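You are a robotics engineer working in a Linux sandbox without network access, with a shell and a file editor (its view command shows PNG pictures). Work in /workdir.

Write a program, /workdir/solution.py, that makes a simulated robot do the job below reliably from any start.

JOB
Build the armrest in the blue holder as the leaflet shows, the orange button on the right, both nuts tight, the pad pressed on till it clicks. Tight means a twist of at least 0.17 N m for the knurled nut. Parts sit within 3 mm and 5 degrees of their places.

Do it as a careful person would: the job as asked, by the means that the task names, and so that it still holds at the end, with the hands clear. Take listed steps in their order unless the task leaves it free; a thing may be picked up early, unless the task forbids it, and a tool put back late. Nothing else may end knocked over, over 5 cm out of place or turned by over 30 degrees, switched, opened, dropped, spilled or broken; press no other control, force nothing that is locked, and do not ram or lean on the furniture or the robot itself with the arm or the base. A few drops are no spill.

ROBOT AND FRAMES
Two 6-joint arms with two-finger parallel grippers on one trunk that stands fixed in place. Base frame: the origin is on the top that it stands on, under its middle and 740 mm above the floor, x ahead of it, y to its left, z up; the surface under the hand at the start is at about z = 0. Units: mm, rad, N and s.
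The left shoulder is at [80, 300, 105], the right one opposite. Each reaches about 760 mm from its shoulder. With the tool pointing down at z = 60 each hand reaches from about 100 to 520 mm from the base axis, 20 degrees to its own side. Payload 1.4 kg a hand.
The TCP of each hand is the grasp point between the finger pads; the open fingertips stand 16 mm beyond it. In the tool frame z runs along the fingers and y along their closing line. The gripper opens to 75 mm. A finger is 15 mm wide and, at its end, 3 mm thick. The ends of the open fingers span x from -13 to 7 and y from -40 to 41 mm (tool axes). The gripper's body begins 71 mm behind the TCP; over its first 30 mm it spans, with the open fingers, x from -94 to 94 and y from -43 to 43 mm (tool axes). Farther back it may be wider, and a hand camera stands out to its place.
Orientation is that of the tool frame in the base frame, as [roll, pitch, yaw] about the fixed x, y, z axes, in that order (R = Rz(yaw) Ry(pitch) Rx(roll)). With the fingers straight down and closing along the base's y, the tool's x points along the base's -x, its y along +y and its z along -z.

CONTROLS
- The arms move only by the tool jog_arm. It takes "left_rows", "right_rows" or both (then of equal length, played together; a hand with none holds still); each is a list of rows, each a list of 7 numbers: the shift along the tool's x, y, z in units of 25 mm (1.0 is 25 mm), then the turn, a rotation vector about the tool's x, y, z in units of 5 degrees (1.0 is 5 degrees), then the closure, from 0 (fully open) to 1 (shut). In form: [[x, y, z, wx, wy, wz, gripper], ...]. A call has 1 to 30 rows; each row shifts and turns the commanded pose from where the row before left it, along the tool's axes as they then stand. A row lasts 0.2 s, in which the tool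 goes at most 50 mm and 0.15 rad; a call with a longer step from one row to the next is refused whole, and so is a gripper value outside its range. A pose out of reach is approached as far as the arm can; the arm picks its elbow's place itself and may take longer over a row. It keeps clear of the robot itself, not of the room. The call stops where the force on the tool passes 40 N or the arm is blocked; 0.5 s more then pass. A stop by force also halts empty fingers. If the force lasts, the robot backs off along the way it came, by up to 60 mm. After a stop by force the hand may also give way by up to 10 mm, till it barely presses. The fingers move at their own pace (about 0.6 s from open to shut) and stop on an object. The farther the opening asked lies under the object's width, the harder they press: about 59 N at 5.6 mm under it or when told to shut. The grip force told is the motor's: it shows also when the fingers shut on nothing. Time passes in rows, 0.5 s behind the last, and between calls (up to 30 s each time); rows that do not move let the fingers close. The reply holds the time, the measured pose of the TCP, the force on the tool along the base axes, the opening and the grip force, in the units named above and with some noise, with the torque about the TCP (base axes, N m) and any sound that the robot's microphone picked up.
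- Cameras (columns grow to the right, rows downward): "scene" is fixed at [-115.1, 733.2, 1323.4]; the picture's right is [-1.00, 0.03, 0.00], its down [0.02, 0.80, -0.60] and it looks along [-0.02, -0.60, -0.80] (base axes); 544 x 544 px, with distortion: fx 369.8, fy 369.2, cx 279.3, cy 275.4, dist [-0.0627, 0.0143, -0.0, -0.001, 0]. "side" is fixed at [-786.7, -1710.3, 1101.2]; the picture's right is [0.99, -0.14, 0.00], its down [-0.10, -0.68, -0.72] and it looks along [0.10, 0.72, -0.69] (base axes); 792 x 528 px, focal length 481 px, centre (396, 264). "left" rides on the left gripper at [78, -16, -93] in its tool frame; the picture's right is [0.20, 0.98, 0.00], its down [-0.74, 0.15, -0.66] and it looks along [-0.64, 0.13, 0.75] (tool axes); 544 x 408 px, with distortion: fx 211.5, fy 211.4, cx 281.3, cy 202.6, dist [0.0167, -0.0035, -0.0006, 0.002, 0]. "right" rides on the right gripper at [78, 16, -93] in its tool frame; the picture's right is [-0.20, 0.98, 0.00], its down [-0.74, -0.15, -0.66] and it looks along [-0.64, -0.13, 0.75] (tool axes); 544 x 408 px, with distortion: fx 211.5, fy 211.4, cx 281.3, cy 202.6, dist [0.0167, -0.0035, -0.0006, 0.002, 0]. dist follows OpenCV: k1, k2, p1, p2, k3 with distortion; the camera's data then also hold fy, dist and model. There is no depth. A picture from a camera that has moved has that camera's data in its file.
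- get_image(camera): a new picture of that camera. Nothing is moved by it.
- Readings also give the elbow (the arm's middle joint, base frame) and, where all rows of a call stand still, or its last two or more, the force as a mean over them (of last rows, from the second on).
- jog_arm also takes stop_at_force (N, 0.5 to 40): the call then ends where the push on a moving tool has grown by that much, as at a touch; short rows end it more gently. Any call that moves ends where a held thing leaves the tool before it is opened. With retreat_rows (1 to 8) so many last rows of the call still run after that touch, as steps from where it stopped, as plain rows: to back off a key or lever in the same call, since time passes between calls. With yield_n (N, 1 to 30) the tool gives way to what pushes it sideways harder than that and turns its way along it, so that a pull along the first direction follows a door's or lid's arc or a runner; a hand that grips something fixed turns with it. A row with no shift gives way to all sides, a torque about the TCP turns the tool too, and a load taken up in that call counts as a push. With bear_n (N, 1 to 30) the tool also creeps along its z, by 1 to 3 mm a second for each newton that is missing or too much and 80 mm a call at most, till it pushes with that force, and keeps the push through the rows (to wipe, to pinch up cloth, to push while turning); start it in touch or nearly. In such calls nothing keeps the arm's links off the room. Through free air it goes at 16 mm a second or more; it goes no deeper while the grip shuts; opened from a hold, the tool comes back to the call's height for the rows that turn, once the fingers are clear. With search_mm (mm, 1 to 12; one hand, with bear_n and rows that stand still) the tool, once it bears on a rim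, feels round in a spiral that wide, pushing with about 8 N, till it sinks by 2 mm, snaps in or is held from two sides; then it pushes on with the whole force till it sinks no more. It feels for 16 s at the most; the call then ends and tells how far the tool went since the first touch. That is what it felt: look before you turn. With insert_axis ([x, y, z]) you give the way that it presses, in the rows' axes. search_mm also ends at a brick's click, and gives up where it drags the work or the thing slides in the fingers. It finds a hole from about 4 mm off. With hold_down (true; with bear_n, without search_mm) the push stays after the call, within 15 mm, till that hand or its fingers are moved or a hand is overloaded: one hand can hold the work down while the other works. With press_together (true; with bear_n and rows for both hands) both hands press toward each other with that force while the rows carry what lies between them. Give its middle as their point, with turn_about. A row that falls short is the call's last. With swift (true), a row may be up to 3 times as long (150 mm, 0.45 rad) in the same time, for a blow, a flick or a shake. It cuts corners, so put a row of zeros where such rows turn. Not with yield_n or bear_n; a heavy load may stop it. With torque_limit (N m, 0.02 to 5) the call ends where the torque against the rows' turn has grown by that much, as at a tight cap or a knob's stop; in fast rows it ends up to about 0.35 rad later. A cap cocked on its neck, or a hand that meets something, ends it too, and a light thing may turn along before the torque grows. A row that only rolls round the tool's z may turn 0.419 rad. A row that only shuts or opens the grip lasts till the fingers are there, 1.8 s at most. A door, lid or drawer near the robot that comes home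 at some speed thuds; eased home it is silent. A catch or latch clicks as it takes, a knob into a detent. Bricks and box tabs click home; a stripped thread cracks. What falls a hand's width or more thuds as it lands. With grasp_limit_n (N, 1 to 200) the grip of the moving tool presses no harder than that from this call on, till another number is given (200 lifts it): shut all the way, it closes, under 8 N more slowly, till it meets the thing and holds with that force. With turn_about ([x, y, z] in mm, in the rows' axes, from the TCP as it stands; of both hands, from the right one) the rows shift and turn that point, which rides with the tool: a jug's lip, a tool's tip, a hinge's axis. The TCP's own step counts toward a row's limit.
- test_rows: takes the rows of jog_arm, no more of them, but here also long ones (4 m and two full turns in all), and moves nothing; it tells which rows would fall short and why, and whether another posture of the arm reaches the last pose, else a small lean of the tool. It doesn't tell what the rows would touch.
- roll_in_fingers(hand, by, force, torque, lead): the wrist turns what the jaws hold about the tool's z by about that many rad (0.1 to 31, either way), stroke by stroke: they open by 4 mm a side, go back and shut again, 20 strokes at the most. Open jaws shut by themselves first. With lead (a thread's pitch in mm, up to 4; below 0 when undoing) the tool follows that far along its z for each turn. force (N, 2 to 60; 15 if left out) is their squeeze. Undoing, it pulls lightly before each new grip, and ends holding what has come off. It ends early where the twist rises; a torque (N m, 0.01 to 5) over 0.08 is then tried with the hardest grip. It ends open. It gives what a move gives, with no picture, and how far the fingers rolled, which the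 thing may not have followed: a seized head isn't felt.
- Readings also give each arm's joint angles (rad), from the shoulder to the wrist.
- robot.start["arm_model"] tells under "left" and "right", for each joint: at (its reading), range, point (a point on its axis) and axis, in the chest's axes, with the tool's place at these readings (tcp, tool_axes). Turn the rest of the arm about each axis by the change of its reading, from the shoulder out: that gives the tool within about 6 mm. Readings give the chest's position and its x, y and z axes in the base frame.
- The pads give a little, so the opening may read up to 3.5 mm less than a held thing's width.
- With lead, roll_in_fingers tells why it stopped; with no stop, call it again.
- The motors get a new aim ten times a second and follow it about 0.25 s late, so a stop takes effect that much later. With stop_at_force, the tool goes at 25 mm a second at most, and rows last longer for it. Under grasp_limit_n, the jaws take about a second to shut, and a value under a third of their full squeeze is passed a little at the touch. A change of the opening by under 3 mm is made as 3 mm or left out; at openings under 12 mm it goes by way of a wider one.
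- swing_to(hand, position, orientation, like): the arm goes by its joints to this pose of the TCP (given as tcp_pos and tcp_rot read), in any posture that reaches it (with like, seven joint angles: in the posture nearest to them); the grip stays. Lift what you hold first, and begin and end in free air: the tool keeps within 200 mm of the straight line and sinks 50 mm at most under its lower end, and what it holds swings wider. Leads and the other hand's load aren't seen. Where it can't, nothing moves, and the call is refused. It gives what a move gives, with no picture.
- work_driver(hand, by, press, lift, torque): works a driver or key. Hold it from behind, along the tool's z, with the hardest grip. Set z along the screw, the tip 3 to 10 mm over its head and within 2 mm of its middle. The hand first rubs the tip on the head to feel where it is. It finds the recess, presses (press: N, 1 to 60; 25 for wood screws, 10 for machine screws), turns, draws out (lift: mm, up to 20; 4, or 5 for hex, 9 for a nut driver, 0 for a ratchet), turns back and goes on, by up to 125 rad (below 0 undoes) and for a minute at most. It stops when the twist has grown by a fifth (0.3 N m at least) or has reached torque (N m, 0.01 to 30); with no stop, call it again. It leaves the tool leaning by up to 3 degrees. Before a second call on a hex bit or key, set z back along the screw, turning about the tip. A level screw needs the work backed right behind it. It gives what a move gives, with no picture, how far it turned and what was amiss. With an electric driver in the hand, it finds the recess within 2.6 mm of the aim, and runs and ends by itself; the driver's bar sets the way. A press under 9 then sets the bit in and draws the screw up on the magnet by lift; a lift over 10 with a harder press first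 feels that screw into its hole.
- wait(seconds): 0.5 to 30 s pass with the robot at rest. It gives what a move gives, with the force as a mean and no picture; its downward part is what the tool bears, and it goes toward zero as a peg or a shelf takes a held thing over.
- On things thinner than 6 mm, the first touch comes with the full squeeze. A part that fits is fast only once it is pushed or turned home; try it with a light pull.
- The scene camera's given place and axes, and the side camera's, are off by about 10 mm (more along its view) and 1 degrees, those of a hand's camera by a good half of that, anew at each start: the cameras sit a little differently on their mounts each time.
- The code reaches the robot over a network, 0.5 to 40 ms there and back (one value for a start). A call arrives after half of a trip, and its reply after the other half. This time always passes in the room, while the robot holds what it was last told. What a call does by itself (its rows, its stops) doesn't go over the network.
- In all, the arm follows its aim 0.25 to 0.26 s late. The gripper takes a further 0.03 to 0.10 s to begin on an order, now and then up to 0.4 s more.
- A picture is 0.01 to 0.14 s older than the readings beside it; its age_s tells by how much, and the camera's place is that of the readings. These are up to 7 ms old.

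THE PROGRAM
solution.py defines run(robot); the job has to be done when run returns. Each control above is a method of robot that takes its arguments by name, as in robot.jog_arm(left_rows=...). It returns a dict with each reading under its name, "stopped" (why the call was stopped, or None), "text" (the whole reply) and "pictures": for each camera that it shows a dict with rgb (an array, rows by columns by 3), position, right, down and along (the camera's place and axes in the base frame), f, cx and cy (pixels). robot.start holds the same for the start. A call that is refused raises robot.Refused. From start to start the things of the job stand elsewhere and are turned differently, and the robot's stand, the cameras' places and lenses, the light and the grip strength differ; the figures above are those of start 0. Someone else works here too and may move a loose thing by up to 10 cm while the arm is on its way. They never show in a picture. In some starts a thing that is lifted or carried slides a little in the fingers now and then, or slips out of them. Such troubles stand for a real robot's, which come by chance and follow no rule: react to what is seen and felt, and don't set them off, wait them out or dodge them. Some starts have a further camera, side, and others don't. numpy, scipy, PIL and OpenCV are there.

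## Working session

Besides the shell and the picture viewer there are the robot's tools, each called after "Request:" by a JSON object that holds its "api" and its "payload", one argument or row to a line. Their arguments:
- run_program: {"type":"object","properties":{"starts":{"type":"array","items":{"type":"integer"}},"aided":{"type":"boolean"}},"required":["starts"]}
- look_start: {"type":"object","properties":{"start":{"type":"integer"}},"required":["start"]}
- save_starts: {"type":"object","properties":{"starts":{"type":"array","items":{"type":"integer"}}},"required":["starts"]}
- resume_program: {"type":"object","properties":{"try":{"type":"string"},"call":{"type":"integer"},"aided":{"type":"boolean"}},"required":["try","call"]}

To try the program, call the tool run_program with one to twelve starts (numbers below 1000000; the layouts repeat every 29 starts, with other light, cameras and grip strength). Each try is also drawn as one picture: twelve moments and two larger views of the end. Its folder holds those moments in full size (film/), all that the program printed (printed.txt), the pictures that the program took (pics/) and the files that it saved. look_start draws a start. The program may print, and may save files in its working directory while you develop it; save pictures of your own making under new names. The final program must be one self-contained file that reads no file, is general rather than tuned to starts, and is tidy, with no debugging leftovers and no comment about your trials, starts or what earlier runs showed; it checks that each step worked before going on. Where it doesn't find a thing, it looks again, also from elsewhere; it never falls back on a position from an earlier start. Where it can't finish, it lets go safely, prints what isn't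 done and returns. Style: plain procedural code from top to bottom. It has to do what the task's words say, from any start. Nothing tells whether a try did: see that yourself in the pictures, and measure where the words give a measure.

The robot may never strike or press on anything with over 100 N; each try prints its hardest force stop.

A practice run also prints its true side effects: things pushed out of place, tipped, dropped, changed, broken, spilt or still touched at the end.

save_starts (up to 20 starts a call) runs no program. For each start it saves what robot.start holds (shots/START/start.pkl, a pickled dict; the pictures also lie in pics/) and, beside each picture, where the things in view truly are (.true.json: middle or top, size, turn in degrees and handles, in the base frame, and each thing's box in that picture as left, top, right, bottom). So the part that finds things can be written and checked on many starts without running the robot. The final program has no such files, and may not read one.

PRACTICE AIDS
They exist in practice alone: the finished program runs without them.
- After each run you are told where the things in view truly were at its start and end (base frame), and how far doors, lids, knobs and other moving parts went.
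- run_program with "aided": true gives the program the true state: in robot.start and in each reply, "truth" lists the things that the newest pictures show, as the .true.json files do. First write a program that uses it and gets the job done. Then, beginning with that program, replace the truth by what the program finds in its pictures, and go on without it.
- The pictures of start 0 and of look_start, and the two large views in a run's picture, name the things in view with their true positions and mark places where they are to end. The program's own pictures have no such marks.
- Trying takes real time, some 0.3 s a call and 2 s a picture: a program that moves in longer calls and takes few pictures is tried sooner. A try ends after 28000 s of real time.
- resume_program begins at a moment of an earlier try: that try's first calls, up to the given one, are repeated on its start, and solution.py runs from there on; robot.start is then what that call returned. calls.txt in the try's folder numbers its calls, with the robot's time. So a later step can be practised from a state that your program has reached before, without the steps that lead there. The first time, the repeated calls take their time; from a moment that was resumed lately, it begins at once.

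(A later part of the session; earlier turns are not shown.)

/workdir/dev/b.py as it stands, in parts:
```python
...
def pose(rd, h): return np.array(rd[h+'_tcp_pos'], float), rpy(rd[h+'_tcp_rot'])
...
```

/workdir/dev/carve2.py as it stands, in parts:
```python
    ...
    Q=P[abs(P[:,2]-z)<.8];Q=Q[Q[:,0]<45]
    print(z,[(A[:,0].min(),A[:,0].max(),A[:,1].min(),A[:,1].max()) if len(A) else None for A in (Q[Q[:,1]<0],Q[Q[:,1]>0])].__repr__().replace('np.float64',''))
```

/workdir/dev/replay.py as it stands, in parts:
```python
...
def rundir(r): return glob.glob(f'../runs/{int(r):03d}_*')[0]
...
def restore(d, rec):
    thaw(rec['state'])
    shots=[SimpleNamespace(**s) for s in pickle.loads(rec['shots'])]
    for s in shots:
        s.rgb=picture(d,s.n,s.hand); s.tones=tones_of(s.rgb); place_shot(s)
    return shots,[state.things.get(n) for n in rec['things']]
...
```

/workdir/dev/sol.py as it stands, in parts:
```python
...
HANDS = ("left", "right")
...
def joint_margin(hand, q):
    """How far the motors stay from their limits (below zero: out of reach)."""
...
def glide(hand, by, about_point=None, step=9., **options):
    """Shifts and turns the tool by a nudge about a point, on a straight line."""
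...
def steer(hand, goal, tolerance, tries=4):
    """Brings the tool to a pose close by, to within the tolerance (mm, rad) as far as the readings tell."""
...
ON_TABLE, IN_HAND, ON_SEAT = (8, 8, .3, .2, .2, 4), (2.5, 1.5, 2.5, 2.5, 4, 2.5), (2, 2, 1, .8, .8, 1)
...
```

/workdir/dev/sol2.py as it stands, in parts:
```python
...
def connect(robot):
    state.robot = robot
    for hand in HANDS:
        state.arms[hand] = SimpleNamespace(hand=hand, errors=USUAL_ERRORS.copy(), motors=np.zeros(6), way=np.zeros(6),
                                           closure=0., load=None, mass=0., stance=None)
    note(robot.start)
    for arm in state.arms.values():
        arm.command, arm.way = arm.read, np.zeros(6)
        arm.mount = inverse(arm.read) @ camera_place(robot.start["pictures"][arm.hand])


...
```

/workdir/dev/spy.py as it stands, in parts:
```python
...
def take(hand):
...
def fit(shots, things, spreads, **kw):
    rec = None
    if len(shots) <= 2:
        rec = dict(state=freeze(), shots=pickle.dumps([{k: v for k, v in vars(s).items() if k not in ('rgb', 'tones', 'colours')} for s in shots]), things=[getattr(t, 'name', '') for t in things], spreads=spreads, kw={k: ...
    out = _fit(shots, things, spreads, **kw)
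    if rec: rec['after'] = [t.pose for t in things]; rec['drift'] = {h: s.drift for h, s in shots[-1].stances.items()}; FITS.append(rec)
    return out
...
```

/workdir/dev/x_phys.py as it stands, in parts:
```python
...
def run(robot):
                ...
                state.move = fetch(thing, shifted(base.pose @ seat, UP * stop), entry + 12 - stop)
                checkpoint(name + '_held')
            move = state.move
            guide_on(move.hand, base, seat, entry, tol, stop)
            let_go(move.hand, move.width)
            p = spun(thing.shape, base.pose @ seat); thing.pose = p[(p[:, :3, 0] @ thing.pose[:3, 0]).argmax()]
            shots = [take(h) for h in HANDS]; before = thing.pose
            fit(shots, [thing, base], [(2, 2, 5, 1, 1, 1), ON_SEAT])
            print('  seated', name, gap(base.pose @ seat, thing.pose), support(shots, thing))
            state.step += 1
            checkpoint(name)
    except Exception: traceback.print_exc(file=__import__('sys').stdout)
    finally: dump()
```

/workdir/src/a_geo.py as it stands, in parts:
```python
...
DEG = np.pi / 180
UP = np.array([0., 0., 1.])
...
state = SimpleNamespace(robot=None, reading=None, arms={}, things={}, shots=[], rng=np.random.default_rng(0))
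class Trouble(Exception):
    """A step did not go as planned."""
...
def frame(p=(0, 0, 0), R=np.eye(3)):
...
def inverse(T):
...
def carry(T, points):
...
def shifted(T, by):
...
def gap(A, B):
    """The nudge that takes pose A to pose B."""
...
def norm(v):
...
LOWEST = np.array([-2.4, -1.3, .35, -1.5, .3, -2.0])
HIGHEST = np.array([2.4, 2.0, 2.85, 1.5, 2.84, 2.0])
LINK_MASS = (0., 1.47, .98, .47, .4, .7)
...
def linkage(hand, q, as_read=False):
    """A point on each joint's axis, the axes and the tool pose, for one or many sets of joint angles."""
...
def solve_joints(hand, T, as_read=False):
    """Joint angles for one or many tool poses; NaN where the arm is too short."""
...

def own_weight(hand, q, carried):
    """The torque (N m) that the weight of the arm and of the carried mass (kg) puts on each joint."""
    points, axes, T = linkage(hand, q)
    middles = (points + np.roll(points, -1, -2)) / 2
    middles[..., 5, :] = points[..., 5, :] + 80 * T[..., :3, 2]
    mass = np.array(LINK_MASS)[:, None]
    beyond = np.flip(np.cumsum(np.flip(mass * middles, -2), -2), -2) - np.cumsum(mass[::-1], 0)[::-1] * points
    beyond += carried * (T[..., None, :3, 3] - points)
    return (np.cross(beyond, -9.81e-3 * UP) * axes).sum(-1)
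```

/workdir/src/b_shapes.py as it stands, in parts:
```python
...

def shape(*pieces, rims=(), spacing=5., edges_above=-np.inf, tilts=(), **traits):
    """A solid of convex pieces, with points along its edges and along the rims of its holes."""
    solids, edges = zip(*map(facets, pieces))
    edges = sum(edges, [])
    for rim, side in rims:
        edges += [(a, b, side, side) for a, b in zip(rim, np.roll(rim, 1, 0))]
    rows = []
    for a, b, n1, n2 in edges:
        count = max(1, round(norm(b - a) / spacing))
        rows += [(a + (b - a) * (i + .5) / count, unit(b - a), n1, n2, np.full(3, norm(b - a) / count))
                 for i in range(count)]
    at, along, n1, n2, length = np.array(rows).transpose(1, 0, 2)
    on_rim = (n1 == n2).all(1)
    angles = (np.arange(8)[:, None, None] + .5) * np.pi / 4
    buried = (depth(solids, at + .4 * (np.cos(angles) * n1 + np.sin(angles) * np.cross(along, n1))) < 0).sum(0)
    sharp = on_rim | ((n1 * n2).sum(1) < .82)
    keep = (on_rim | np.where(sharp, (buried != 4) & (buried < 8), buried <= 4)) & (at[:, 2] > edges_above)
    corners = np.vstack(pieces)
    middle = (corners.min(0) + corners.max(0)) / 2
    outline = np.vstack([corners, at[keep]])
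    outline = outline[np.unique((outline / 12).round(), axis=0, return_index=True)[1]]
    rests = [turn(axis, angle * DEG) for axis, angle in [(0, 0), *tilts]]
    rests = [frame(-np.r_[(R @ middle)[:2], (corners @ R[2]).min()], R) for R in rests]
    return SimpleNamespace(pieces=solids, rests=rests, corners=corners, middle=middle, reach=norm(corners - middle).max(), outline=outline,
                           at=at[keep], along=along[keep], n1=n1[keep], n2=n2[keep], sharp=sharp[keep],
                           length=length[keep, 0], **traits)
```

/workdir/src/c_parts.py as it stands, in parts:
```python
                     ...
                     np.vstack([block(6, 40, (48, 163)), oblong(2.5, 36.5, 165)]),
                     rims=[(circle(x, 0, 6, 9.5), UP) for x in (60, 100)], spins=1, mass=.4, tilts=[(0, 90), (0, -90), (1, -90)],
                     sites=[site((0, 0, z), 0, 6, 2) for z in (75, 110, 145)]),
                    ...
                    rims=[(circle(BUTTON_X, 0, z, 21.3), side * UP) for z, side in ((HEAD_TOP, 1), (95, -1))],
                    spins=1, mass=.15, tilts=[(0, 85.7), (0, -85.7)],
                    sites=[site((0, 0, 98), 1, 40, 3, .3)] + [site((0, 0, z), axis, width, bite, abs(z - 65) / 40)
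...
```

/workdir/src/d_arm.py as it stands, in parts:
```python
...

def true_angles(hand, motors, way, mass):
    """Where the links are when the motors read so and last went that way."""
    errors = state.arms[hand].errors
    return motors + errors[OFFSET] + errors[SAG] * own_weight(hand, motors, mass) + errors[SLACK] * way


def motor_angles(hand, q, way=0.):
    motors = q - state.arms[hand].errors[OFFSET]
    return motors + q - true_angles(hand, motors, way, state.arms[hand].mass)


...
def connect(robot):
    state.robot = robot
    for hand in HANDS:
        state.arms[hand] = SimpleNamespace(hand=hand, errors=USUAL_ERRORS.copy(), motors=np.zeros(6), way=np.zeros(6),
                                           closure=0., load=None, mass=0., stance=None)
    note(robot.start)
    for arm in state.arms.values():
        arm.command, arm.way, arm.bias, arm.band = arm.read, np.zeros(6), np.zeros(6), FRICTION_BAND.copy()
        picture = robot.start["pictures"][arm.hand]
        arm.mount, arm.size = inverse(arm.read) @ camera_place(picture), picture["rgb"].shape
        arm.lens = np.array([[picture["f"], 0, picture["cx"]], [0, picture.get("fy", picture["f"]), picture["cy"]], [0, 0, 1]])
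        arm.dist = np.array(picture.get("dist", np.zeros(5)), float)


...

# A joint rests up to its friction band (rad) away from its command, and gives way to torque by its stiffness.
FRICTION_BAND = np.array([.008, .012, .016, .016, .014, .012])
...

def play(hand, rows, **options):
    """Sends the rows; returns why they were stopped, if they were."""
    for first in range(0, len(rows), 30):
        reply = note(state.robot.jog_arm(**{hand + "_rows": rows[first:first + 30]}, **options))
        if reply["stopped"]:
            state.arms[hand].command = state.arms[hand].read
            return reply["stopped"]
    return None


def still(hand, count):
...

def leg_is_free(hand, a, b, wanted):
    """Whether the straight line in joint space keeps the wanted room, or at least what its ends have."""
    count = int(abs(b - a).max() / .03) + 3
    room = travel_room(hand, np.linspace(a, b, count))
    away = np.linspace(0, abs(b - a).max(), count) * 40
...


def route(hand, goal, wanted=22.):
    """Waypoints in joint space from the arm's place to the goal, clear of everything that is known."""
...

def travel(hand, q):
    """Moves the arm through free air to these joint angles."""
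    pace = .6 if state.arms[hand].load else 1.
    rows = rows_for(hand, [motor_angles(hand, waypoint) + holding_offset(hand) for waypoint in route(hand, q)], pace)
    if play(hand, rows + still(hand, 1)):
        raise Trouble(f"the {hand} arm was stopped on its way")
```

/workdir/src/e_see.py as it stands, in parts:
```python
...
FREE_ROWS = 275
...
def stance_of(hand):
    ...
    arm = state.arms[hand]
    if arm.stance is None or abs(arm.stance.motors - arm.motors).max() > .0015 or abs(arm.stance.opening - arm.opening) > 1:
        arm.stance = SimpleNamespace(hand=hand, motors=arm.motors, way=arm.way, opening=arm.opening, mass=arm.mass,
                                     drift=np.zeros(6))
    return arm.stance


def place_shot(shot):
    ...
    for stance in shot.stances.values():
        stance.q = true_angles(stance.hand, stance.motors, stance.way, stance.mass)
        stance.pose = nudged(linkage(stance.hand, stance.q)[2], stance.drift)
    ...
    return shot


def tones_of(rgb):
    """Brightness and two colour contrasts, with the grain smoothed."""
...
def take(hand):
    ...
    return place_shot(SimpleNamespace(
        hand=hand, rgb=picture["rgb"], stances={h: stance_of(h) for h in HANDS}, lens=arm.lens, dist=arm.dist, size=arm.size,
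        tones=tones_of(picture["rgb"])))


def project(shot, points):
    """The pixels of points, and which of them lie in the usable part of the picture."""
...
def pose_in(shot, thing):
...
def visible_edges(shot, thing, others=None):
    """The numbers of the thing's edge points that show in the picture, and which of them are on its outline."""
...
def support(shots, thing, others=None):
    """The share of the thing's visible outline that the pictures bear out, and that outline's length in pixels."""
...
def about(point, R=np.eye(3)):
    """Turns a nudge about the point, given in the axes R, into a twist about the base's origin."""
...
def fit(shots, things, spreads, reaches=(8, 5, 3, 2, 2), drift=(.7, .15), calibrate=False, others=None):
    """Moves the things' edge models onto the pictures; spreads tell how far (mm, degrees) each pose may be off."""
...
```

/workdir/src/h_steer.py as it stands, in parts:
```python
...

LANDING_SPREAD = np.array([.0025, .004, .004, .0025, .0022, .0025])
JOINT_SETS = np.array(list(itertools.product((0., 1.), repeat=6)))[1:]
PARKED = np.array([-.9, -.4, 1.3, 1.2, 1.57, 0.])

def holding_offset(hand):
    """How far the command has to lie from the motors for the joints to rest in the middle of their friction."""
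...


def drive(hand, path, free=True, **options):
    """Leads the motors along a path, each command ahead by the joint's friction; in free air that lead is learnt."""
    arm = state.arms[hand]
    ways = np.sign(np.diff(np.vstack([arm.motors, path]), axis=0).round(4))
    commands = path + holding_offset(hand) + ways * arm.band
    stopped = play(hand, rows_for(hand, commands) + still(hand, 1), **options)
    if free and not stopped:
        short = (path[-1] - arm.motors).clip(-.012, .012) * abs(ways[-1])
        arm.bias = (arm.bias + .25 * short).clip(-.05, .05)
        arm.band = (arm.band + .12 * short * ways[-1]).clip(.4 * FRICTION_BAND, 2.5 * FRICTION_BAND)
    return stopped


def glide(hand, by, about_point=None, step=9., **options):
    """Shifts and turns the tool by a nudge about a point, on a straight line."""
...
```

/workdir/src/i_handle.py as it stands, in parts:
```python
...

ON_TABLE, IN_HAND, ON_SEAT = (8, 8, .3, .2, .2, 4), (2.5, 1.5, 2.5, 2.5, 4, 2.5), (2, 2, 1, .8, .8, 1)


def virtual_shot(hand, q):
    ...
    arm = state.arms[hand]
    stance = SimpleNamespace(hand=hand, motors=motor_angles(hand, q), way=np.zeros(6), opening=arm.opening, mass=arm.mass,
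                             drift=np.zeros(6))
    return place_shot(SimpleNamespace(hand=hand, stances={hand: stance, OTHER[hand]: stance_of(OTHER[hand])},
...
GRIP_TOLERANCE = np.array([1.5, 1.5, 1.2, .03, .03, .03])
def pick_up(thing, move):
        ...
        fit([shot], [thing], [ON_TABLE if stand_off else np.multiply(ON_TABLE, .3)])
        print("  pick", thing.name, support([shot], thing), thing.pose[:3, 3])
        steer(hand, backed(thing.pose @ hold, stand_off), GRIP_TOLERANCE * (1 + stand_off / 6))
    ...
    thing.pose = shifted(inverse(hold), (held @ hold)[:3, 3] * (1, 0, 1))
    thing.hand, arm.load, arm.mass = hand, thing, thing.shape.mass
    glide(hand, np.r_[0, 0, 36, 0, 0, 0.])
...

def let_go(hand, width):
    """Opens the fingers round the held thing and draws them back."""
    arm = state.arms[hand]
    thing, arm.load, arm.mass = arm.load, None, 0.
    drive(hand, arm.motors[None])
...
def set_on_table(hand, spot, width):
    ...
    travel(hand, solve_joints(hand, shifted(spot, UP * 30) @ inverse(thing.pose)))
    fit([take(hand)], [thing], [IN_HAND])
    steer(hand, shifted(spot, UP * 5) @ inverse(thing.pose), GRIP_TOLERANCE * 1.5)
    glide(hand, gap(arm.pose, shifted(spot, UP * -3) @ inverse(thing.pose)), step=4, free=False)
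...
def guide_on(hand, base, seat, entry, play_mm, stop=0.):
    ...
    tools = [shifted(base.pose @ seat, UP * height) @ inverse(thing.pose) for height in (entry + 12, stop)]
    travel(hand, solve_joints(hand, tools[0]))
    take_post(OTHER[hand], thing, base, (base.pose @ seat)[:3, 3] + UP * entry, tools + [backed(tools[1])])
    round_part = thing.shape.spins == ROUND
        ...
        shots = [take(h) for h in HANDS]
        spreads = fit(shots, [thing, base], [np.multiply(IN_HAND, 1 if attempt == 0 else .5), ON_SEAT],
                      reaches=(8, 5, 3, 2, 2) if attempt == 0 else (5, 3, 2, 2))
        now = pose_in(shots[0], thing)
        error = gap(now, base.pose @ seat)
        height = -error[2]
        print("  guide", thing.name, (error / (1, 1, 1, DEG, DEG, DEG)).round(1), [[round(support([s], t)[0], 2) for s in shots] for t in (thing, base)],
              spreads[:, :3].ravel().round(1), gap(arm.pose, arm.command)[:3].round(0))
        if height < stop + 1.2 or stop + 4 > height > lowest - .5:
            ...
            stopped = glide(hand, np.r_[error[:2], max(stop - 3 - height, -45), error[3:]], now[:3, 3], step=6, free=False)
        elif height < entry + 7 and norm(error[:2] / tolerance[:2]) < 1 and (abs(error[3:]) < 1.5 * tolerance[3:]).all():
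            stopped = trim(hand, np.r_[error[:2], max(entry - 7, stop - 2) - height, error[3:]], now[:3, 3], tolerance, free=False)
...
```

```bash
cd /workdir && python - <<'E'
s=open('src/a_geo.py').read()
a=s.index('def own_weight')
s=s[:a]+'''def load_torque(hand, q, burden):
    """The torque (N m) on each joint from a burden: a mass (kg) times its place [x, y, z, 1] in the tool frame."""
    points, axes, T = linkage(hand, q)
    return (np.cross((T @ burden)[..., None, :3] - burden[3] * points, -9.81e-3 * UP) * axes).sum(-1)


def own_weight(hand, q, burden):
    """The torque (N m) that the weight of the arm and of its burden puts on each joint."""
    points, axes, T = linkage(hand, q)
    middles = (points + np.roll(points, -1, -2)) / 2
    middles[..., 5, :] = points[..., 5, :] + 80 * T[..., :3, 2]
    mass = np.array(LINK_MASS)[:, None]
    beyond = np.flip(np.cumsum(np.flip(mass * middles, -2), -2), -2) - np.cumsum(mass[::-1], 0)[::-1] * points
    return (np.cross(beyond, -9.81e-3 * UP) * axes).sum(-1) + load_torque(hand, q, burden)
'''
open('src/a_geo.py','w').write(s)

s=open('src/d_arm.py').read()
s=s.replace('way, mass)','way, burden)').replace('motors, mass)','motors, burden)').replace('state.arms[hand].mass','state.arms[hand].burden').replace('arm.mass','arm.burden')
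s=s.replace('closure=0., load=None, mass=0., stance=None)','closure=0., load=None, burden=np.zeros(4), stance=None,\n                                           lag=USUAL_LAG.copy(), lag_doubt=np.diag(LAG_SPREAD ** 2))')
s=s.replace('arm.command, arm.way, arm.bias, arm.band = arm.read, np.zeros(6), np.zeros(6), FRICTION_BAND.copy()','arm.command, arm.way = arm.read, np.zeros(6)')
a=s.index('# A joint rests up'); b=s.index('def play')
s=s[:a]+'''# A soft joint rests away from its command by its friction, a bias and its give under the hand's weight and the load.
STIFFNESS = np.array([80., 80., 80., 10., 10., 10.])
LANDING_SPREAD = np.array([.0025, .004, .004, .0025, .0022, .0025])
USUAL_LAG = np.r_[.008, .012, .016, .016, .014, .012, np.zeros(6), .17, 1]
LAG_SPREAD = np.r_[np.full(6, .004), np.full(6, .004), .08, .4]
HAND_WEIGHT = np.array([0., 0., -40., 1.])


def lag_terms(hand, motors, ways):
    """What each of the arm's lag figures adds to the command, for the motors to get there going those ways."""
    sags = [-load_torque(hand, motors, burden) / STIFFNESS for burden in (HAND_WEIGHT, state.arms[hand].burden)]
    return np.concatenate([np.eye(6) * ways[..., None], np.eye(6) + 0 * ways[..., None], np.stack(sags, -1)], -1)


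def learn_lag(hand, command, ways, moved):
    """Updates the lag figures from where the joints that were to move have come to rest."""
    arm, used = state.arms[hand], ways != 0
    terms = lag_terms(hand, arm.motors, ways)[used]
    seen = (command - arm.motors + .003 * ways * (moved * ways < .001))[used]
    doubt = arm.lag_doubt + np.diag((.15 * LAG_SPREAD) ** 2 * (np.arange(14) < 12))
    gain = doubt @ terms.T @ np.linalg.inv(terms @ doubt @ terms.T + np.diag((1.3 * LANDING_SPREAD[used]) ** 2))
    arm.lag = arm.lag + gain @ (seen - terms @ arm.lag).clip(-.04, .04)
    arm.lag[:6] = arm.lag[:6].clip(.003, .04)
    arm.lag_doubt = doubt - gain @ terms @ doubt


def spaced(hand, start, waypoints, pace):
    """Motor angles, one set for each row, along straight lines in joint space through the waypoints."""
    path = []
    for last, goal in zip([start, *waypoints], waypoints):
        poses = linkage(hand, np.linspace(last, goal, 9), as_read=True)[2]
        steps = np.array([gap(a, b) for a, b in zip(poses, poses[1:])])
        count = int(8 * max(norm(steps[:, :3]).max() / 48, norm(steps[:, 3:]).max() / .145) / pace) + 1
        path += list(np.linspace(last, goal, count + 1)[1:])
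    return np.array(path)


def rows_for(hand, commands):
    """Rows that lead the commanded pose through the motor angles."""
    arm, rows = state.arms[hand], []
    path = spaced(hand, solve_joints(hand, arm.command, as_read=True), commands, 1.)
    for T in linkage(hand, path, as_read=True)[2]:
        step = inverse(arm.command) @ T
        shift, spin = step[:3, 3].round(1), Rotation.from_matrix(step[:3, :3]).as_rotvec().round(4)
        arm.command = arm.command @ frame(shift, Rotation.from_rotvec(spin).as_matrix())
        rows.append([*shift / 25, *spin / (5 * DEG), arm.closure])
    return rows


'''+s[b:]
s=s.replace('''def leg_is_free''','''def drive(hand, path, free=True, **options):
    """Leads the motors along a path, each command ahead by the joint's lag; in free air that lag is learnt."""
    arm = state.arms[hand]
    trail = np.vstack([arm.motors, path])
    ways = np.sign(np.diff(trail, axis=0).round(4))
    commands = (path + lag_terms(hand, path, ways) @ arm.lag).clip(LOWEST - .03, HIGHEST + .03)
    stopped = play(hand, rows_for(hand, commands) + still(hand, 1), **options)
    if free and not stopped:
        learn_lag(hand, commands[-1], ways[-1] * (ways[-1] == ways[-2:][0]), (arm.motors - trail[-3:][0]))
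    return stopped


def leg_is_free''')
a=s.index('def travel(hand')
s=s[:a]+'''def travel(hand, q):
    """Moves the arm through free air to these joint angles."""
    arm = state.arms[hand]
    waypoints = [motor_angles(hand, waypoint) for waypoint in route(hand, q)]
    if drive(hand, spaced(hand, arm.motors, waypoints, .55 if arm.load else .85)):
        raise Trouble(f"the {hand} arm was stopped on its way")
'''
open('src/d_arm.py','w').write(s)

s=open('src/e_see.py').read()
s=s.replace('mass=arm.mass','burden=arm.burden').replace('stance.mass','stance.burden')
s=s.replace('''        arm.stance = SimpleNamespace(hand=hand, motors=arm.motors, way=arm.way, opening=arm.opening, burden=arm.burden,
                                     drift=np.zeros(6))''','''        near = arm.stance is not None and abs(arm.stance.motors - arm.motors).max() < .15
        arm.stance = SimpleNamespace(hand=hand, motors=arm.motors, way=arm.way, opening=arm.opening, burden=arm.burden,
                                     drift=arm.stance.drift if near else np.zeros(6))''')
s=s.replace('''size=arm.size,
''','''size=arm.size, maps={},
''')
s+='''

def edge_maps(shot, blur):
    """For eight directions, how much more of an edge runs across them at each pixel than round about."""
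    if blur not in shot.maps:
        tones = shot.tones[:FREE_ROWS + 5]
        dx, dy = (cv2.Sobel(tones, -1, *order, scale=1 / 8) / (tones[..., :1] + 60) for order in ((1, 0), (0, 1)))
        xx, xy, yy = (dx * dx).sum(-1), (dx * dy).sum(-1), (dy * dy).sum(-1)
        direction = np.arctan2(2 * xy, xx - yy)
        belief = (xx + yy) / (xx + yy + .028 ** 2)
        maps = [belief * np.cos(direction - np.float32(k * np.pi / 4)).clip(0) ** 2 for k in range(8)]
        shot.maps[blur] = np.array([blur * (cv2.GaussianBlur(m, (0, 0), blur) - cv2.GaussianBlur(m, (0, 0), 3 * blur))
                                    for m in maps], np.float16)
    return shot.maps[blur]


def edge_scores(shot, thing, index, poses, blur):
    """How well those edge points of the thing meet the picture's edges, for each of many poses."""
    shape, parent = thing.shape, shot.stances[thing.hand].pose if thing.hand else np.eye(4)
    pixels, seen = project(shot, carry(parent @ poses, shape.at[index]))
    along = project(shot, carry(parent @ poses, shape.at[index] + shape.along[index]))[0] - pixels
    sector = np.round(np.arctan2(along[..., 0], -along[..., 1]) * 8 / np.pi).astype(int) % 8
    column, row = np.moveaxis(np.round(pixels).astype(int) * seen[..., None], -1, 0)
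    return (edge_maps(shot, blur)[sector, row, column] * seen * np.minimum(norm(along) * shape.length[index], 6)).sum(-1)


def comb(shots, thing, spread, count=1500):
    """Tries many poses round the thing's own, ever more finely, and leaves it at the one that matches best."""
    edges = [visible_edges(shot, thing)[0] for shot in shots]
    edges = [index[::len(index) // 90 + 1] for index in edges]
    pivot = np.zeros(3) if thing.hand else carry(thing.pose, thing.shape.middle)
    spread, nudges = np.multiply(spread, np.repeat((1, DEG), 3)), np.zeros((1, 6))
    for blur, share, kept in ((3.5, 1, 25), (1.8, .25, 8), (1., .08, 1)):
        scatter = state.rng.normal(size=(count, 6)) * spread * share
        nudges = np.vstack([nudges, np.resize(nudges, (count, 6)) + scatter])
        poses = frame(pivot + nudges[:, :3], Rotation.from_rotvec(nudges[:, 3:]).as_matrix()) @ shifted(thing.pose, -pivot)
        best = np.argsort(-sum(edge_scores(shot, thing, index, poses, blur) for shot, index in zip(shots, edges)))[:kept]
        nudges, count = nudges[best], 400
    thing.pose = poses[best[0]]


def recover(shots, thing, spread, wide_spread, good=.75):
    """Fits one thing; if the pictures bear that out poorly, combs a wider range. Returns the better support."""
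    start = thing.pose
    fit(shots, [thing], [spread])
    best = support(shots, thing)[0], thing.pose
    for _ in range(2):
        if best[0] < good:
            thing.pose = start
            comb(shots, thing, wide_spread)
            fit(shots, [thing], [spread], reaches=(4, 3, 2, 2))
            best = max(best, (support(shots, thing)[0] - .03, thing.pose), key=lambda pair: pair[0])
    thing.pose = best[1]
    return best[0]
'''
open('src/e_see.py','w').write(s)

s=open('src/h_steer.py').read()
a=s.index('def holding_offset'); b=s.index('def glide')
s=s[:a]+s[b:]
s=s.replace("LANDING_SPREAD = np.array([.0025, .004, .004, .0025, .0022, .0025])\n","")
open('src/h_steer.py','w').write(s)

s=open('src/c_parts.py').read()
s=s.replace('mass=.4,','mass=.55, centre=(28, 0, 44),').replace('mass=.15,','mass=.15, centre=(0, 0, 65),')
open('src/c_parts.py','w').write(s)
s=open('src/b_shapes.py').read()
s=s.replace("tilts=(), **traits):","tilts=(), centre=None, **traits):").replace("rests=rests,","rests=rests, centre=middle if centre is None else np.array(centre, float),\n                           ")
open('src/b_shapes.py','w').write(s)
s=open('dev/spy.py').read()
s=s.replace("('rgb', 'tones', 'colours')","('rgb', 'tones', 'colours', 'maps')")
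open('dev/spy.py','w').write(s)
s=open('dev/replay.py').read()
s=s.replace("s.tones=tones_of(s.rgb);","s.tones=tones_of(s.rgb); s.maps={}\n        for z in s.stances.values(): z.burden=getattr(z,'burden',np.r_[0,0,0,getattr(z,'mass',0)])\n       ")
open('dev/replay.py','w').write(s)
E
python dev/build.py; cd dev; cat > t.py <<'E'
exec(open('replay.py').read().split("if __name__")[0])
d=rundir(15); L,F=pickle.load(open(d+'/log.pkl','rb'))
for rec in [f for f in F if f['n'] in (39,42,60,108)]:
    shots,things=restore(d,rec)
    t0=time.time(); p=things[0].pose
    print(recover(shots,things[0],IN_HAND,(6,.3,6,.5,5,.5)),time.time()-t0,gap(p,things[0].pose))
    fit(shots,things,[IN_HAND,ON_SEAT],drift=(1.5,.4))
    print(gap(pose_in(shots[0],things[0]),things[1].pose@frame((0,0,11.7)))/(1,1,1,DEG,DEG,DEG),[support([s],t)[0] for t in things for s in shots],shots[0].stances['left'].drift/(1,1,1,DEG,DEG,DEG))
E
python t.py | sed 's/np.float64//g'
```

```text
0.7970997373348313 0.253995418548584 [-0.93  0.13  6.74 -0.   -0.05  0.  ]
[  1.23 -18.88 -30.38  -2.54  -0.71  -4.32] [(0.8012294298542104), (0.849026734524842), (0.8522986588682159), (0.854182651265385)] [ 0.46 -0.69  0.32 -0.16 -0.28 -0.14]
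0.7728609417332418 0.24207210540771484 [ 4.62  0.51  0.   -0.01  0.02  0.  ]
[  2.95  -7.58 -30.3   -1.44  -0.5   -0.88] [(0.8044553992618518), (0.8504188104631919), (0.8767897953420948), (0.8341596696459289)] [-0.53 -1.24 -0.17 -0.33 -0.12 -0.29]
0.7836140716552458 0.24135088920593262 [ 4.47 -0.1   0.71 -0.    0.   -0.  ]
[  1.62  -1.12 -28.45  -0.63   0.     0.82] [(0.7721443812411831), (0.8729638732223384), (0.888756626322982), (0.8196984426881779)] [-0.47 -1.53 -0.63 -0.28 -0.15 -0.34]
0.7185084841054541 0.293607234954834 [ 0.59  0.4   3.62  0.   -0.    0.  ]
[-0.35  2.17 -2.64  1.11  0.29  1.36] [(0.5575518749283914), (0.773457897337715), (0.7093100650947672), (0.7064831751796291)] [ 1.31 -0.06  0.01 -0.07  0.27  0.33]
```

```bash
cd /workdir && python - <<'E'
s=open('src/i_handle.py').read()
s=s.replace("mass=arm.mass,\n","burden=arm.burden,\n")
s=s.replace('''(2, 2, 1, .8, .8, 1)
''','''(2, 2, 1, .8, .8, 1)
SLIP, LOOSE_ARM = (6, .3, 6, .5, 6, .5), (1.3, .35)
''')
a=s.index('    thing.hand, arm.load, arm.mass ='); b=s.index('def let_go')
s=s[:a]+'''    thing.hand, arm.load = hand, thing
    arm.burden = thing.shape.mass * np.r_[carry(thing.pose, thing.shape.centre), 1]
    arm.lag[-1], arm.lag_doubt[-1], arm.lag_doubt[:, -1], arm.lag_doubt[-1, -1] = 1, 0, 0, LAG_SPREAD[-1] ** 2
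    glide(hand, np.r_[0, 0, 36, 0, 0, 0.])
    before = thing.pose
    print("  in hand", recover([take(hand)], thing, IN_HAND, SLIP), gap(before, thing.pose) / (1, 1, 1, DEG, DEG, DEG), arm.lag[-2:])


'''+s[b:]
s=s.replace("thing, arm.load, arm.mass = arm.load, None, 0.","thing, arm.load, arm.burden = arm.load, None, np.zeros(4)")
s=s.replace("    fit([take(hand)], [thing], [IN_HAND])\n    steer","    recover([take(hand)], thing, IN_HAND, SLIP)\n    steer")
s=s.replace('''    travel(hand, solve_joints(hand, tools[0]))
''','''    travel(hand, solve_joints(hand, max((shifted(tools[0], UP * more) for more in (20, 10, 0)),
                                        key=lambda T: joint_margin(hand, solve_joints(hand, T)) > .05)))
    steer(hand, tools[0], GRIP_TOLERANCE * 3)
''')
a=s.index('        spreads = fit(shots, [thing, base]'); b=s.index('        now = pose_in')
s=s[:a]+'''        if support(shots[HANDS.index(hand):][:1], thing)[0] < .65:
            recover(shots, thing, IN_HAND, SLIP)
        spreads = fit(shots, [thing, base], [np.multiply(IN_HAND, .5), ON_SEAT], drift=LOOSE_ARM,
                      reaches=(8, 5, 3, 2, 2) if attempt == 0 else (5, 3, 2, 2))
'''+s[b:]
s=s.replace("round(support([s], t)[0], 2)","float(round(support([s], t)[0], 2))")
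s=s.replace("norm(error[:2] / tolerance[:2]) < 1 and (abs(error[3:]) < 1.5 * tolerance[3:]).all()","(abs(error / tolerance)[[0, 1, 3, 4, 5]] < 1 + attempt / 8).all()")
s=s.replace('print("  pick", thing.name, support([shot], thing), thing.pose[:3, 3])','print("  pick", thing.name, np.array(support([shot], thing)), thing.pose[:3, 3])')
s=s.replace('gap(arm.pose, arm.command)[:3].round(0))','state.robot.n)')
open('src/i_handle.py','w').write(s)
E
sed -i 's/support(shots, thing))$/np.array(support(shots, thing)), state.arms[move.hand].lag * 1e3)/' dev/x_phys.py
python dev/build.py lib.py spy.py x_phys.py UNTIL=6 && python -c "import solution"
```

```text
(no output)
```

Request:
{"api": "run_program", "payload": {
  "starts": [0],
  "aided": true
}}

```text
start 0: the program ran to its end; ended at 236 s after 212 calls; force stops 0; side effects: ar column is still touched; picture: runs/016_start0/film.png
truly, at the start (base frame, mm): arm bracket middle [119.0, 5.0, 83.0], turned 143.0 degrees; guide sleeve middle [244.0, 309.0, 20.0], turned -43.0 degrees; arm column middle [459.0, 91.0, 68.0], turned 111.0 degrees; height button middle [197.0, -182.0, 19.0], turned 134.0 degrees; button spring middle [463.0, -51.0, 6.0], turned -73.0 degrees; head cover middle [330.0, -275.0, 13.0], turned -97.0 degrees; knurled nut middle [79.0, -160.0, 6.0], turned -83.0 degrees; knurled nut middle [168.0, -373.0, 6.0], turned 104.0 degrees; arm pad middle [432.0, -257.0, 16.0], turned -85.0 degrees; column stand middle [366.0, 300.0, 16.0], turned -90.0 degrees; fittings board middle [256.0, -230.0, 6.0], turned -90.0 degrees; leaflet middle [612.0, -284.0, 133.0], turned -92.0 degrees
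truly, at the end (base frame, mm): arm bracket middle [332.0, -3.0, 98.0], turned -91.0 degrees; guide sleeve middle [274.0, -2.0, 81.0], turned -91.0 degrees; arm column middle [265.0, -9.0, 226.0], turned -91.0 degrees; height button middle [197.0, -182.0, 19.0], turned 134.0 degrees; button spring middle [463.0, -51.0, 6.0], turned -73.0 degrees; head cover middle [330.0, -275.0, 13.0], turned -97.0 degrees; knurled nut middle [79.0, -160.0, 6.0], turned -83.0 degrees; knurled nut middle [168.0, -373.0, 6.0], turned 104.0 degrees; arm pad middle [432.0, -257.0, 16.0], turned -85.0 degrees; column stand middle [366.0, 300.0, 16.0], turned -90.0 degrees; fittings board middle [256.0, -230.0, 6.0], turned -90.0 degrees
 0.0]] [0.2 0.2 0.1 1.2 1.2 0.7] 154
  guide column [  0.9   0.2 -80.3  -0.8  -0.6   0.2] [[0.84, 0.74], [0.78, 0.0]] [0.3 0.2 0.1 1.2 1.2 0.9] 157
  guide column [ -1.9   0.3 -72.6  -0.8  -0.5  -0.3] [[0.85, 0.72], [0.77, 0.0]] [0.3 0.2 0.1 1.2 1.2 0.9] 160
  guide column [ -1.8  -0.2 -63.1  -4.    3.    0.2] [[0.87, 0.71], [0.77, 0.0]] [0.3 0.2 0.2 1.2 1.2 0.9] 163
  guide column [ -2.    0.4 -63.3  -4.1   3.4   0.7] [[0.85, 0.33], [0.79, 0.0]] [0.5 0.2 0.4 1.2 1.2 0.9] 166
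  guide column [ -2.2   0.6 -62.6  -4.1   3.7   0.6] [[0.85, 0.36], [0.77, 0.0]] [0.5 0.2 0.4 1.2 1.2 0.9] 169
  guide column [ -2.2   0.4 -62.8  -3.9   3.7   0.3] [[0.85, 0.38], [0.77, 0.0]] [0.6 0.3 0.4 1.2 1.2 0.9] 172
  guide column [ -1.8  -0.2 -61.6  -3.9   3.5   0.5] [[0.71, 0.39], [0.78, 0.0]] [0.7 0.3 0.4 1.2 1.2 0.9] 175
  guide column [ -1.8  -1.2 -60.3  -4.5   3.4   0.7] [[0.47, 0.61], [0.78, 0.0]] [0.6 0.2 0.3 1.2 1.2 0.9] 178
  guide column [ -1.4  -1.8 -60.3  -4.2   3.3   0.7] [[0.51, 0.61], [0.82, 0.0]] [0.6 0.2 0.3 1.2 1.2 0.9] 181
  guide column [ -3.2  -2.  -59.8  -4.2   3.7   0.2] [[0.29, 0.6], [0.83, 0.0]] [0.7 0.2 0.3 1.2 1.2 0.9] 184
  guide column [ -2.3   0.6 -61.7  -3.3   3.3   0.6] [[0.86, 0.29], [0.8, 0.0]] [0.5 0.3 0.4 1.2 1.2 0.9] 187
  guide column [ -2.1   0.5 -61.4  -3.    3.2   0.6] [[0.84, 0.4], [0.79, 0.0]] [0.4 0.2 0.2 1.2 1.2 0.9] 190
  guide column [ -1.7   0.2 -60.4  -2.9   3.1  -0.1] [[0.88, 0.31], [0.78, 0.0]] [0.5 0.2 0.3 1.2 1.2 0.9] 193
  guide column [ -2.1   0.4 -59.5  -3.1   3.1   0.4] [[0.86, 0.34], [0.8, 0.0]] [0.5 0.3 0.4 1.2 1.2 0.9] 196
  guide column [ -1.8   1.  -59.5  -3.2   2.9   0.8] [[0.82, 0.39], [0.78, 0.0]] [0.4 0.2 0.2 1.2 1.2 0.9] 199
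  guide column [ -1.6   1.6 -59.1  -3.6   3.    0.3] [[0.75, 0.42], [0.76, 0.0]] [0.4 0.2 0.2 1.2 1.2 0.9] 202
  guide column [ -0.7   1.4 -59.2  -3.    3.1   0.4] [[0.84, 0.4], [0.77, 0.0]] [0.4 0.2 0.2 1.2 1.2 0.9] 205
  guide column [ -0.    1.7 -59.1  -3.    3.    0.5] [[0.85, 0.39], [0.75, 0.0]] [0.4 0.2 0.2 1.2 1.2 0.9] 208
  guide column [  0.4   2.  -59.   -3.1   3.    0.6] [[0.85, 0.4], [0.75, 0.0]] [0.4 0.2 0.2 1.2 1.2 0.9] 211
Traceback (most recent call last):
  File "solution.py", line 1283, in run
    guide_on(move.hand, base, seat, entry, tol, stop)
    ~~~~~~~~^^^^^^^^^^^^^^^^^^^^^^^^^^^^^^^^^^^^^^^^^
  File "solution.py", line 1150, in guide_on
    raise Trouble(f"the {thing.name} does not go onto the {base.name}")
<run_path>.Trouble: the column does not go onto the bracket
```

```bash
cd /workdir; cut -c1-200 runs/016_start0/printed.txt
```

```text
move bracket right 4.1 6 [240.74 124.9    0.  ] [-0.74  0.   -0.67]
  pick bracket [  0.88 324.07] [156.22  48.53   0.46]
  pick bracket [  0.9  338.72] [155.96  48.5    0.46]
  width 5.8 [ 0.75 -1.31 -0.44  0.   -0.    0.  ]
  in hand 0.901710595098596 [-0.58 -0.31 -0.38  0.07  0.61  0.21] [0.07 0.87]
  on table [-1.45 -0.86 -0.1   0.    0.01  0.  ]
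move bracket left 3.4 6 None [-0.74  0.   -0.67]
  pick bracket [  0.87 610.57] [246.03 127.77   0.1 ]
  pick bracket [  0.87 553.83] [244.67 128.26   0.1 ]
  width 5.8 [-0.92 -0.27  0.77 -0.01  0.   -0.  ]
  in hand 0.8864682544998 [ 0.16 -0.1  -1.    0.14  0.7  -0.12] [0.18 1.11]
== checkpoint bracket_held call 32 t 49.6 cpu 1
  guide bracket [ -0.8  -3.5 -43.6   0.3   0.4   0.1] [[0.79, 0.89], [0.0, 0.83]] [0.2 0.2 0.4 1.  1.  0.7] 37
  guide bracket [  1.   -2.4 -34.7  -0.3  -0.9   0.6] [[0.77, 0.83], [0.93, 0.84]] [0.2 0.2 0.4 1.  1.  0.7] 40
  guide bracket [ -0.4   0.2 -35.6   0.1  -0.8   0.3] [[0.78, 0.81], [0.0, 0.83]] [0.2 0.2 0.4 1.1 1.  0.7] 43
  guide bracket [  0.5  -0.7 -22.3  -0.2  -0.9   0.3] [[0.79, 0.89], [0.91, 0.81]] [0.2 0.2 0.4 1.  1.  0.7] 46
  guide bracket [-0.5  0.6 -0.4  0.4  0.1 -0.1] [[0.79, 0.88], [0.79, 0.81]] [0.2 0.2 0.4 1.  0.9 0.7] 49
  seated bracket [ 0.49 -0.58  0.22 -0.   -0.    0.  ] [  0.83 930.98] [   7.27   11.27   22.18   22.56   13.89   10.14   -1.15    3.68    2.43    2.99    0.64   -3.67  140.4  1060.78]
== checkpoint bracket call 54 t 69.6 cpu 2
move sleeve right 4.1 54 None [-0.74  0.   -0.67]
  pick sleeve [  0.78 389.97] [251.54 303.87  -0.04]
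  pick sleeve [  0.7  408.06] [251.98 304.01  -0.05]
  width 53.4 [  0.47   3.16 -13.59  -0.01   0.01   0.  ]
  in hand 0.9077734730061046 [ 1.15 -0.52 -0.25 -1.    2.61 -0.92] [0.08 0.4 ]
== checkpoint sleeve_held call 69 t 92.9 cpu 3
  guide sleeve [  -2.8   -3.8 -138.    -1.     2.1    1.4] [[0.83, 0.88], [0.79, 0.83]] [0.3 0.2 0.4 1.  1.  0.6] 77
  guide sleeve [  -1.9   -0.3 -124.3   -0.     0.3    1.3] [[0.87, 0.85], [0.8, 0.74]] [0.3 0.2 0.4 1.  1.  0.6] 80
  guide sleeve [   0.2    0.5 -121.8    0.3   -0.3    1.1] [[0.86, 0.82], [0.79, 0.8]] [0.3 0.2 0.4 1.  1.  0.6] 83
  guide sleeve [  -0.2    0.9 -116.2   -0.2   -0.     1.2] [[0.88, 0.89], [0.78, 0.82]] [0.3 0.2 0.4 1.  1.  0.7] 86
  guide sleeve [  -0.7   -0.6 -114.1    0.7   -0.4    0.6] [[0.89, 0.88], [0.78, 0.8]] [0.3 0.2 0.4 1.  1.  0.8] 89
  guide sleeve [ -0.9  -0.1 -75.6  -0.9   0.6   0.4] [[0.88, 0.76], [0.82, 0.88]] [0.3 0.2 0.5 0.9 1.  0.7] 92
  guide sleeve [  0.2  -0.2 -32.6  -0.3   0.1   0.3] [[0.74, 0.78], [0.86, 0.8]] [0.3 0.2 0.6 0.9 0.9 0.7] 95
  guide sleeve [ -0.6   0.9 -26.   -0.1   1.1   0.4] [[0.82, 0.84], [0.87, 0.83]] [0.3 0.2 0.5 0.9 0.9 0.7] 98
  seated sleeve [ 0.25 -0.33  0.19  0.    0.    0.  ] [  0.85 470.67] [   6.81   29.36   34.3    30.06   18.34    9.74  -12.65   39.25  -24.59  -19.31    1.86  -12.48    4.19 1175.66]
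== checkpoint sleeve call 103 t 120.5 cpu 3
move column left 3.5 40 [273.4 170.3   0. ] [-0.74  0.   -0.67]
  pick column [  0.72 649.15] [458.71  79.64   0.33]
  pick column [  0.76 706.19] [459.65  80.75   0.31]
  width 39.7 [ 1.02  0.68 -0.66 -0.01  0.01  0.01]
  in hand 0.7864337600110438 [-0.35 -0.94  1.26  0.26 -0.21 -0.59] [0.11 1.74]
  on table [-2.1   1.58 -0.4   0.01  0.01 -0.  ]
move column right 3.5 40 None [-0.74  0.   -0.67]
  pick column [  0.84 676.05] [277.92 167.39  -0.15]
  pick column [  0.86 675.03] [277.04 167.73  -0.16]
  width 39.7 [ 2.36 -0.26 -1.01 -0.   -0.01 -0.01]
  in hand 0.7721957420350785 [-0.36 -1.79 -0.01  0.75 -0.08 -0.16] [-0.02  1.33]
== checkpoint column_held call 134 t 168.1 cpu 5
  guide column [ -3.5  -0.1 -83.9   0.6  -0.5  -0.4] [[0.85, 0.73], [0.77, 0.0]] [0.3 0.2 0.2 1.2 1.2 0.7] 142
  guide column [  1.6  -1.1 -88.4  -0.9  -0.4  -0.5] [[0.84, 0.72], [0.78, 0.0]] [0.3 0.2 0.2 1.2 1.2 0.7] 145
  guide column [ -1.2  -0.5 -82.   -0.8  -0.6  -0.5] [[0.87, 0.72], [0.79, 0.0]] [0.3 0.2 0.2 1.2 1.2 0.9] 148
  guide column [ -1.7   2.  -75.3  -0.5   0.4   0.2] [[0.86, 0.72], [0.79, 0.0]] [0.3 0.2 0.1 1.2 1.2 0.9] 151
  guide column [ -4.4  -4.5 -91.9  -2.    1.3   0. ] [[0.85, 0.73], [0.75, 0.0]] [0.2 0.2 0.1 1.2 1.2 0.7] 154
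  guide column [  0.9   0.2 -80.3  -0.8  -0.6   0.2] [[0.84, 0.74], [0.78, 0.0]] [0.3 0.2 0.1 1.2 1.2 0.9] 157
  guide column [ -1.9   0.3 -72.6  -0.8  -0.5  -0.3] [[0.85, 0.72], [0.77, 0.0]] [0.3 0.2 0.1 1.2 1.2 0.9] 160
  guide column [ -1.8  -0.2 -63.1  -4.    3.    0.2] [[0.87, 0.71], [0.77, 0.0]] [0.3 0.2 0.2 1.2 1.2 0.9] 163
  guide column [ -2.    0.4 -63.3  -4.1   3.4   0.7] [[0.85, 0.33], [0.79, 0.0]] [0.5 0.2 0.4 1.2 1.2 0.9] 166
  guide column [ -2.2   0.6 -62.6  -4.1   3.7   0.6] [[0.85, 0.36], [0.77, 0.0]] [0.5 0.2 0.4 1.2 1.2 0.9] 169
  guide column [ -2.2   0.4 -62.8  -3.9   3.7   0.3] [[0.85, 0.38], [0.77, 0.0]] [0.6 0.3 0.4 1.2 1.2 0.9] 172
  guide column [ -1.8  -0.2 -61.6  -3.9   3.5   0.5] [[0.71, 0.39], [0.78, 0.0]] [0.7 0.3 0.4 1.2 1.2 0.9] 175
  guide column [ -1.8  -1.2 -60.3  -4.5   3.4   0.7] [[0.47, 0.61], [0.78, 0.0]] [0.6 0.2 0.3 1.2 1.2 0.9] 178
  guide column [ -1.4  -1.8 -60.3  -4.2   3.3   0.7] [[0.51, 0.61], [0.82, 0.0]] [0.6 0.2 0.3 1.2 1.2 0.9] 181
  guide column [ -3.2  -2.  -59.8  -4.2   3.7   0.2] [[0.29, 0.6], [0.83, 0.0]] [0.7 0.2 0.3 1.2 1.2 0.9] 184
  guide column [ -2.3   0.6 -61.7  -3.3   3.3   0.6] [[0.86, 0.29], [0.8, 0.0]] [0.5 0.3 0.4 1.2 1.2 0.9] 187
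  guide column [ -2.1   0.5 -61.4  -3.    3.2   0.6] [[0.84, 0.4], [0.79, 0.0]] [0.4 0.2 0.2 1.2 1.2 0.9] 190
  guide column [ -1.7   0.2 -60.4  -2.9   3.1  -0.1] [[0.88, 0.31], [0.78, 0.0]] [0.5 0.2 0.3 1.2 1.2 0.9] 193
  guide column [ -2.1   0.4 -59.5  -3.1   3.1   0.4] [[0.86, 0.34], [0.8, 0.0]] [0.5 0.3 0.4 1.2 1.2 0.9] 196
  guide column [ -1.8   1.  -59.5  -3.2   2.9   0.8] [[0.82, 0.39], [0.78, 0.0]] [0.4 0.2 0.2 1.2 1.2 0.9] 199
  guide column [ -1.6   1.6 -59.1  -3.6   3.    0.3] [[0.75, 0.42], [0.76, 0.0]] [0.4 0.2 0.2 1.2 1.2 0.9] 202
  guide column [ -0.7   1.4 -59.2  -3.    3.1   0.4] [[0.84, 0.4], [0.77, 0.0]] [0.4 0.2 0.2 1.2 1.2 0.9] 205
  guide column [ -0.    1.7 -59.1  -3.    3.    0.5] [[0.85, 0.39], [0.75, 0.0]] [0.4 0.2 0.2 1.2 1.2 0.9] 208
  guide column [  0.4   2.  -59.   -3.1   3.    0.6] [[0.85, 0.4], [0.75, 0.0]] [0.4 0.2 0.2 1.2 1.2 0.9] 211
Traceback (most recent call last):
  File "solution.py", line 1283, in run
    guide_on(move.hand, base, seat, entry, tol, stop)
    ~~~~~~~~^^^^^^^^^^^^^^^^^^^^^^^^^^^^^^^^^^^^^^^^^
  File "solution.py", line 1150, in guide_on
    raise Trouble(f"the {thing.name} does not go onto the {base.name}")
<run_path>.Trouble: the column does not go onto the bracket
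```

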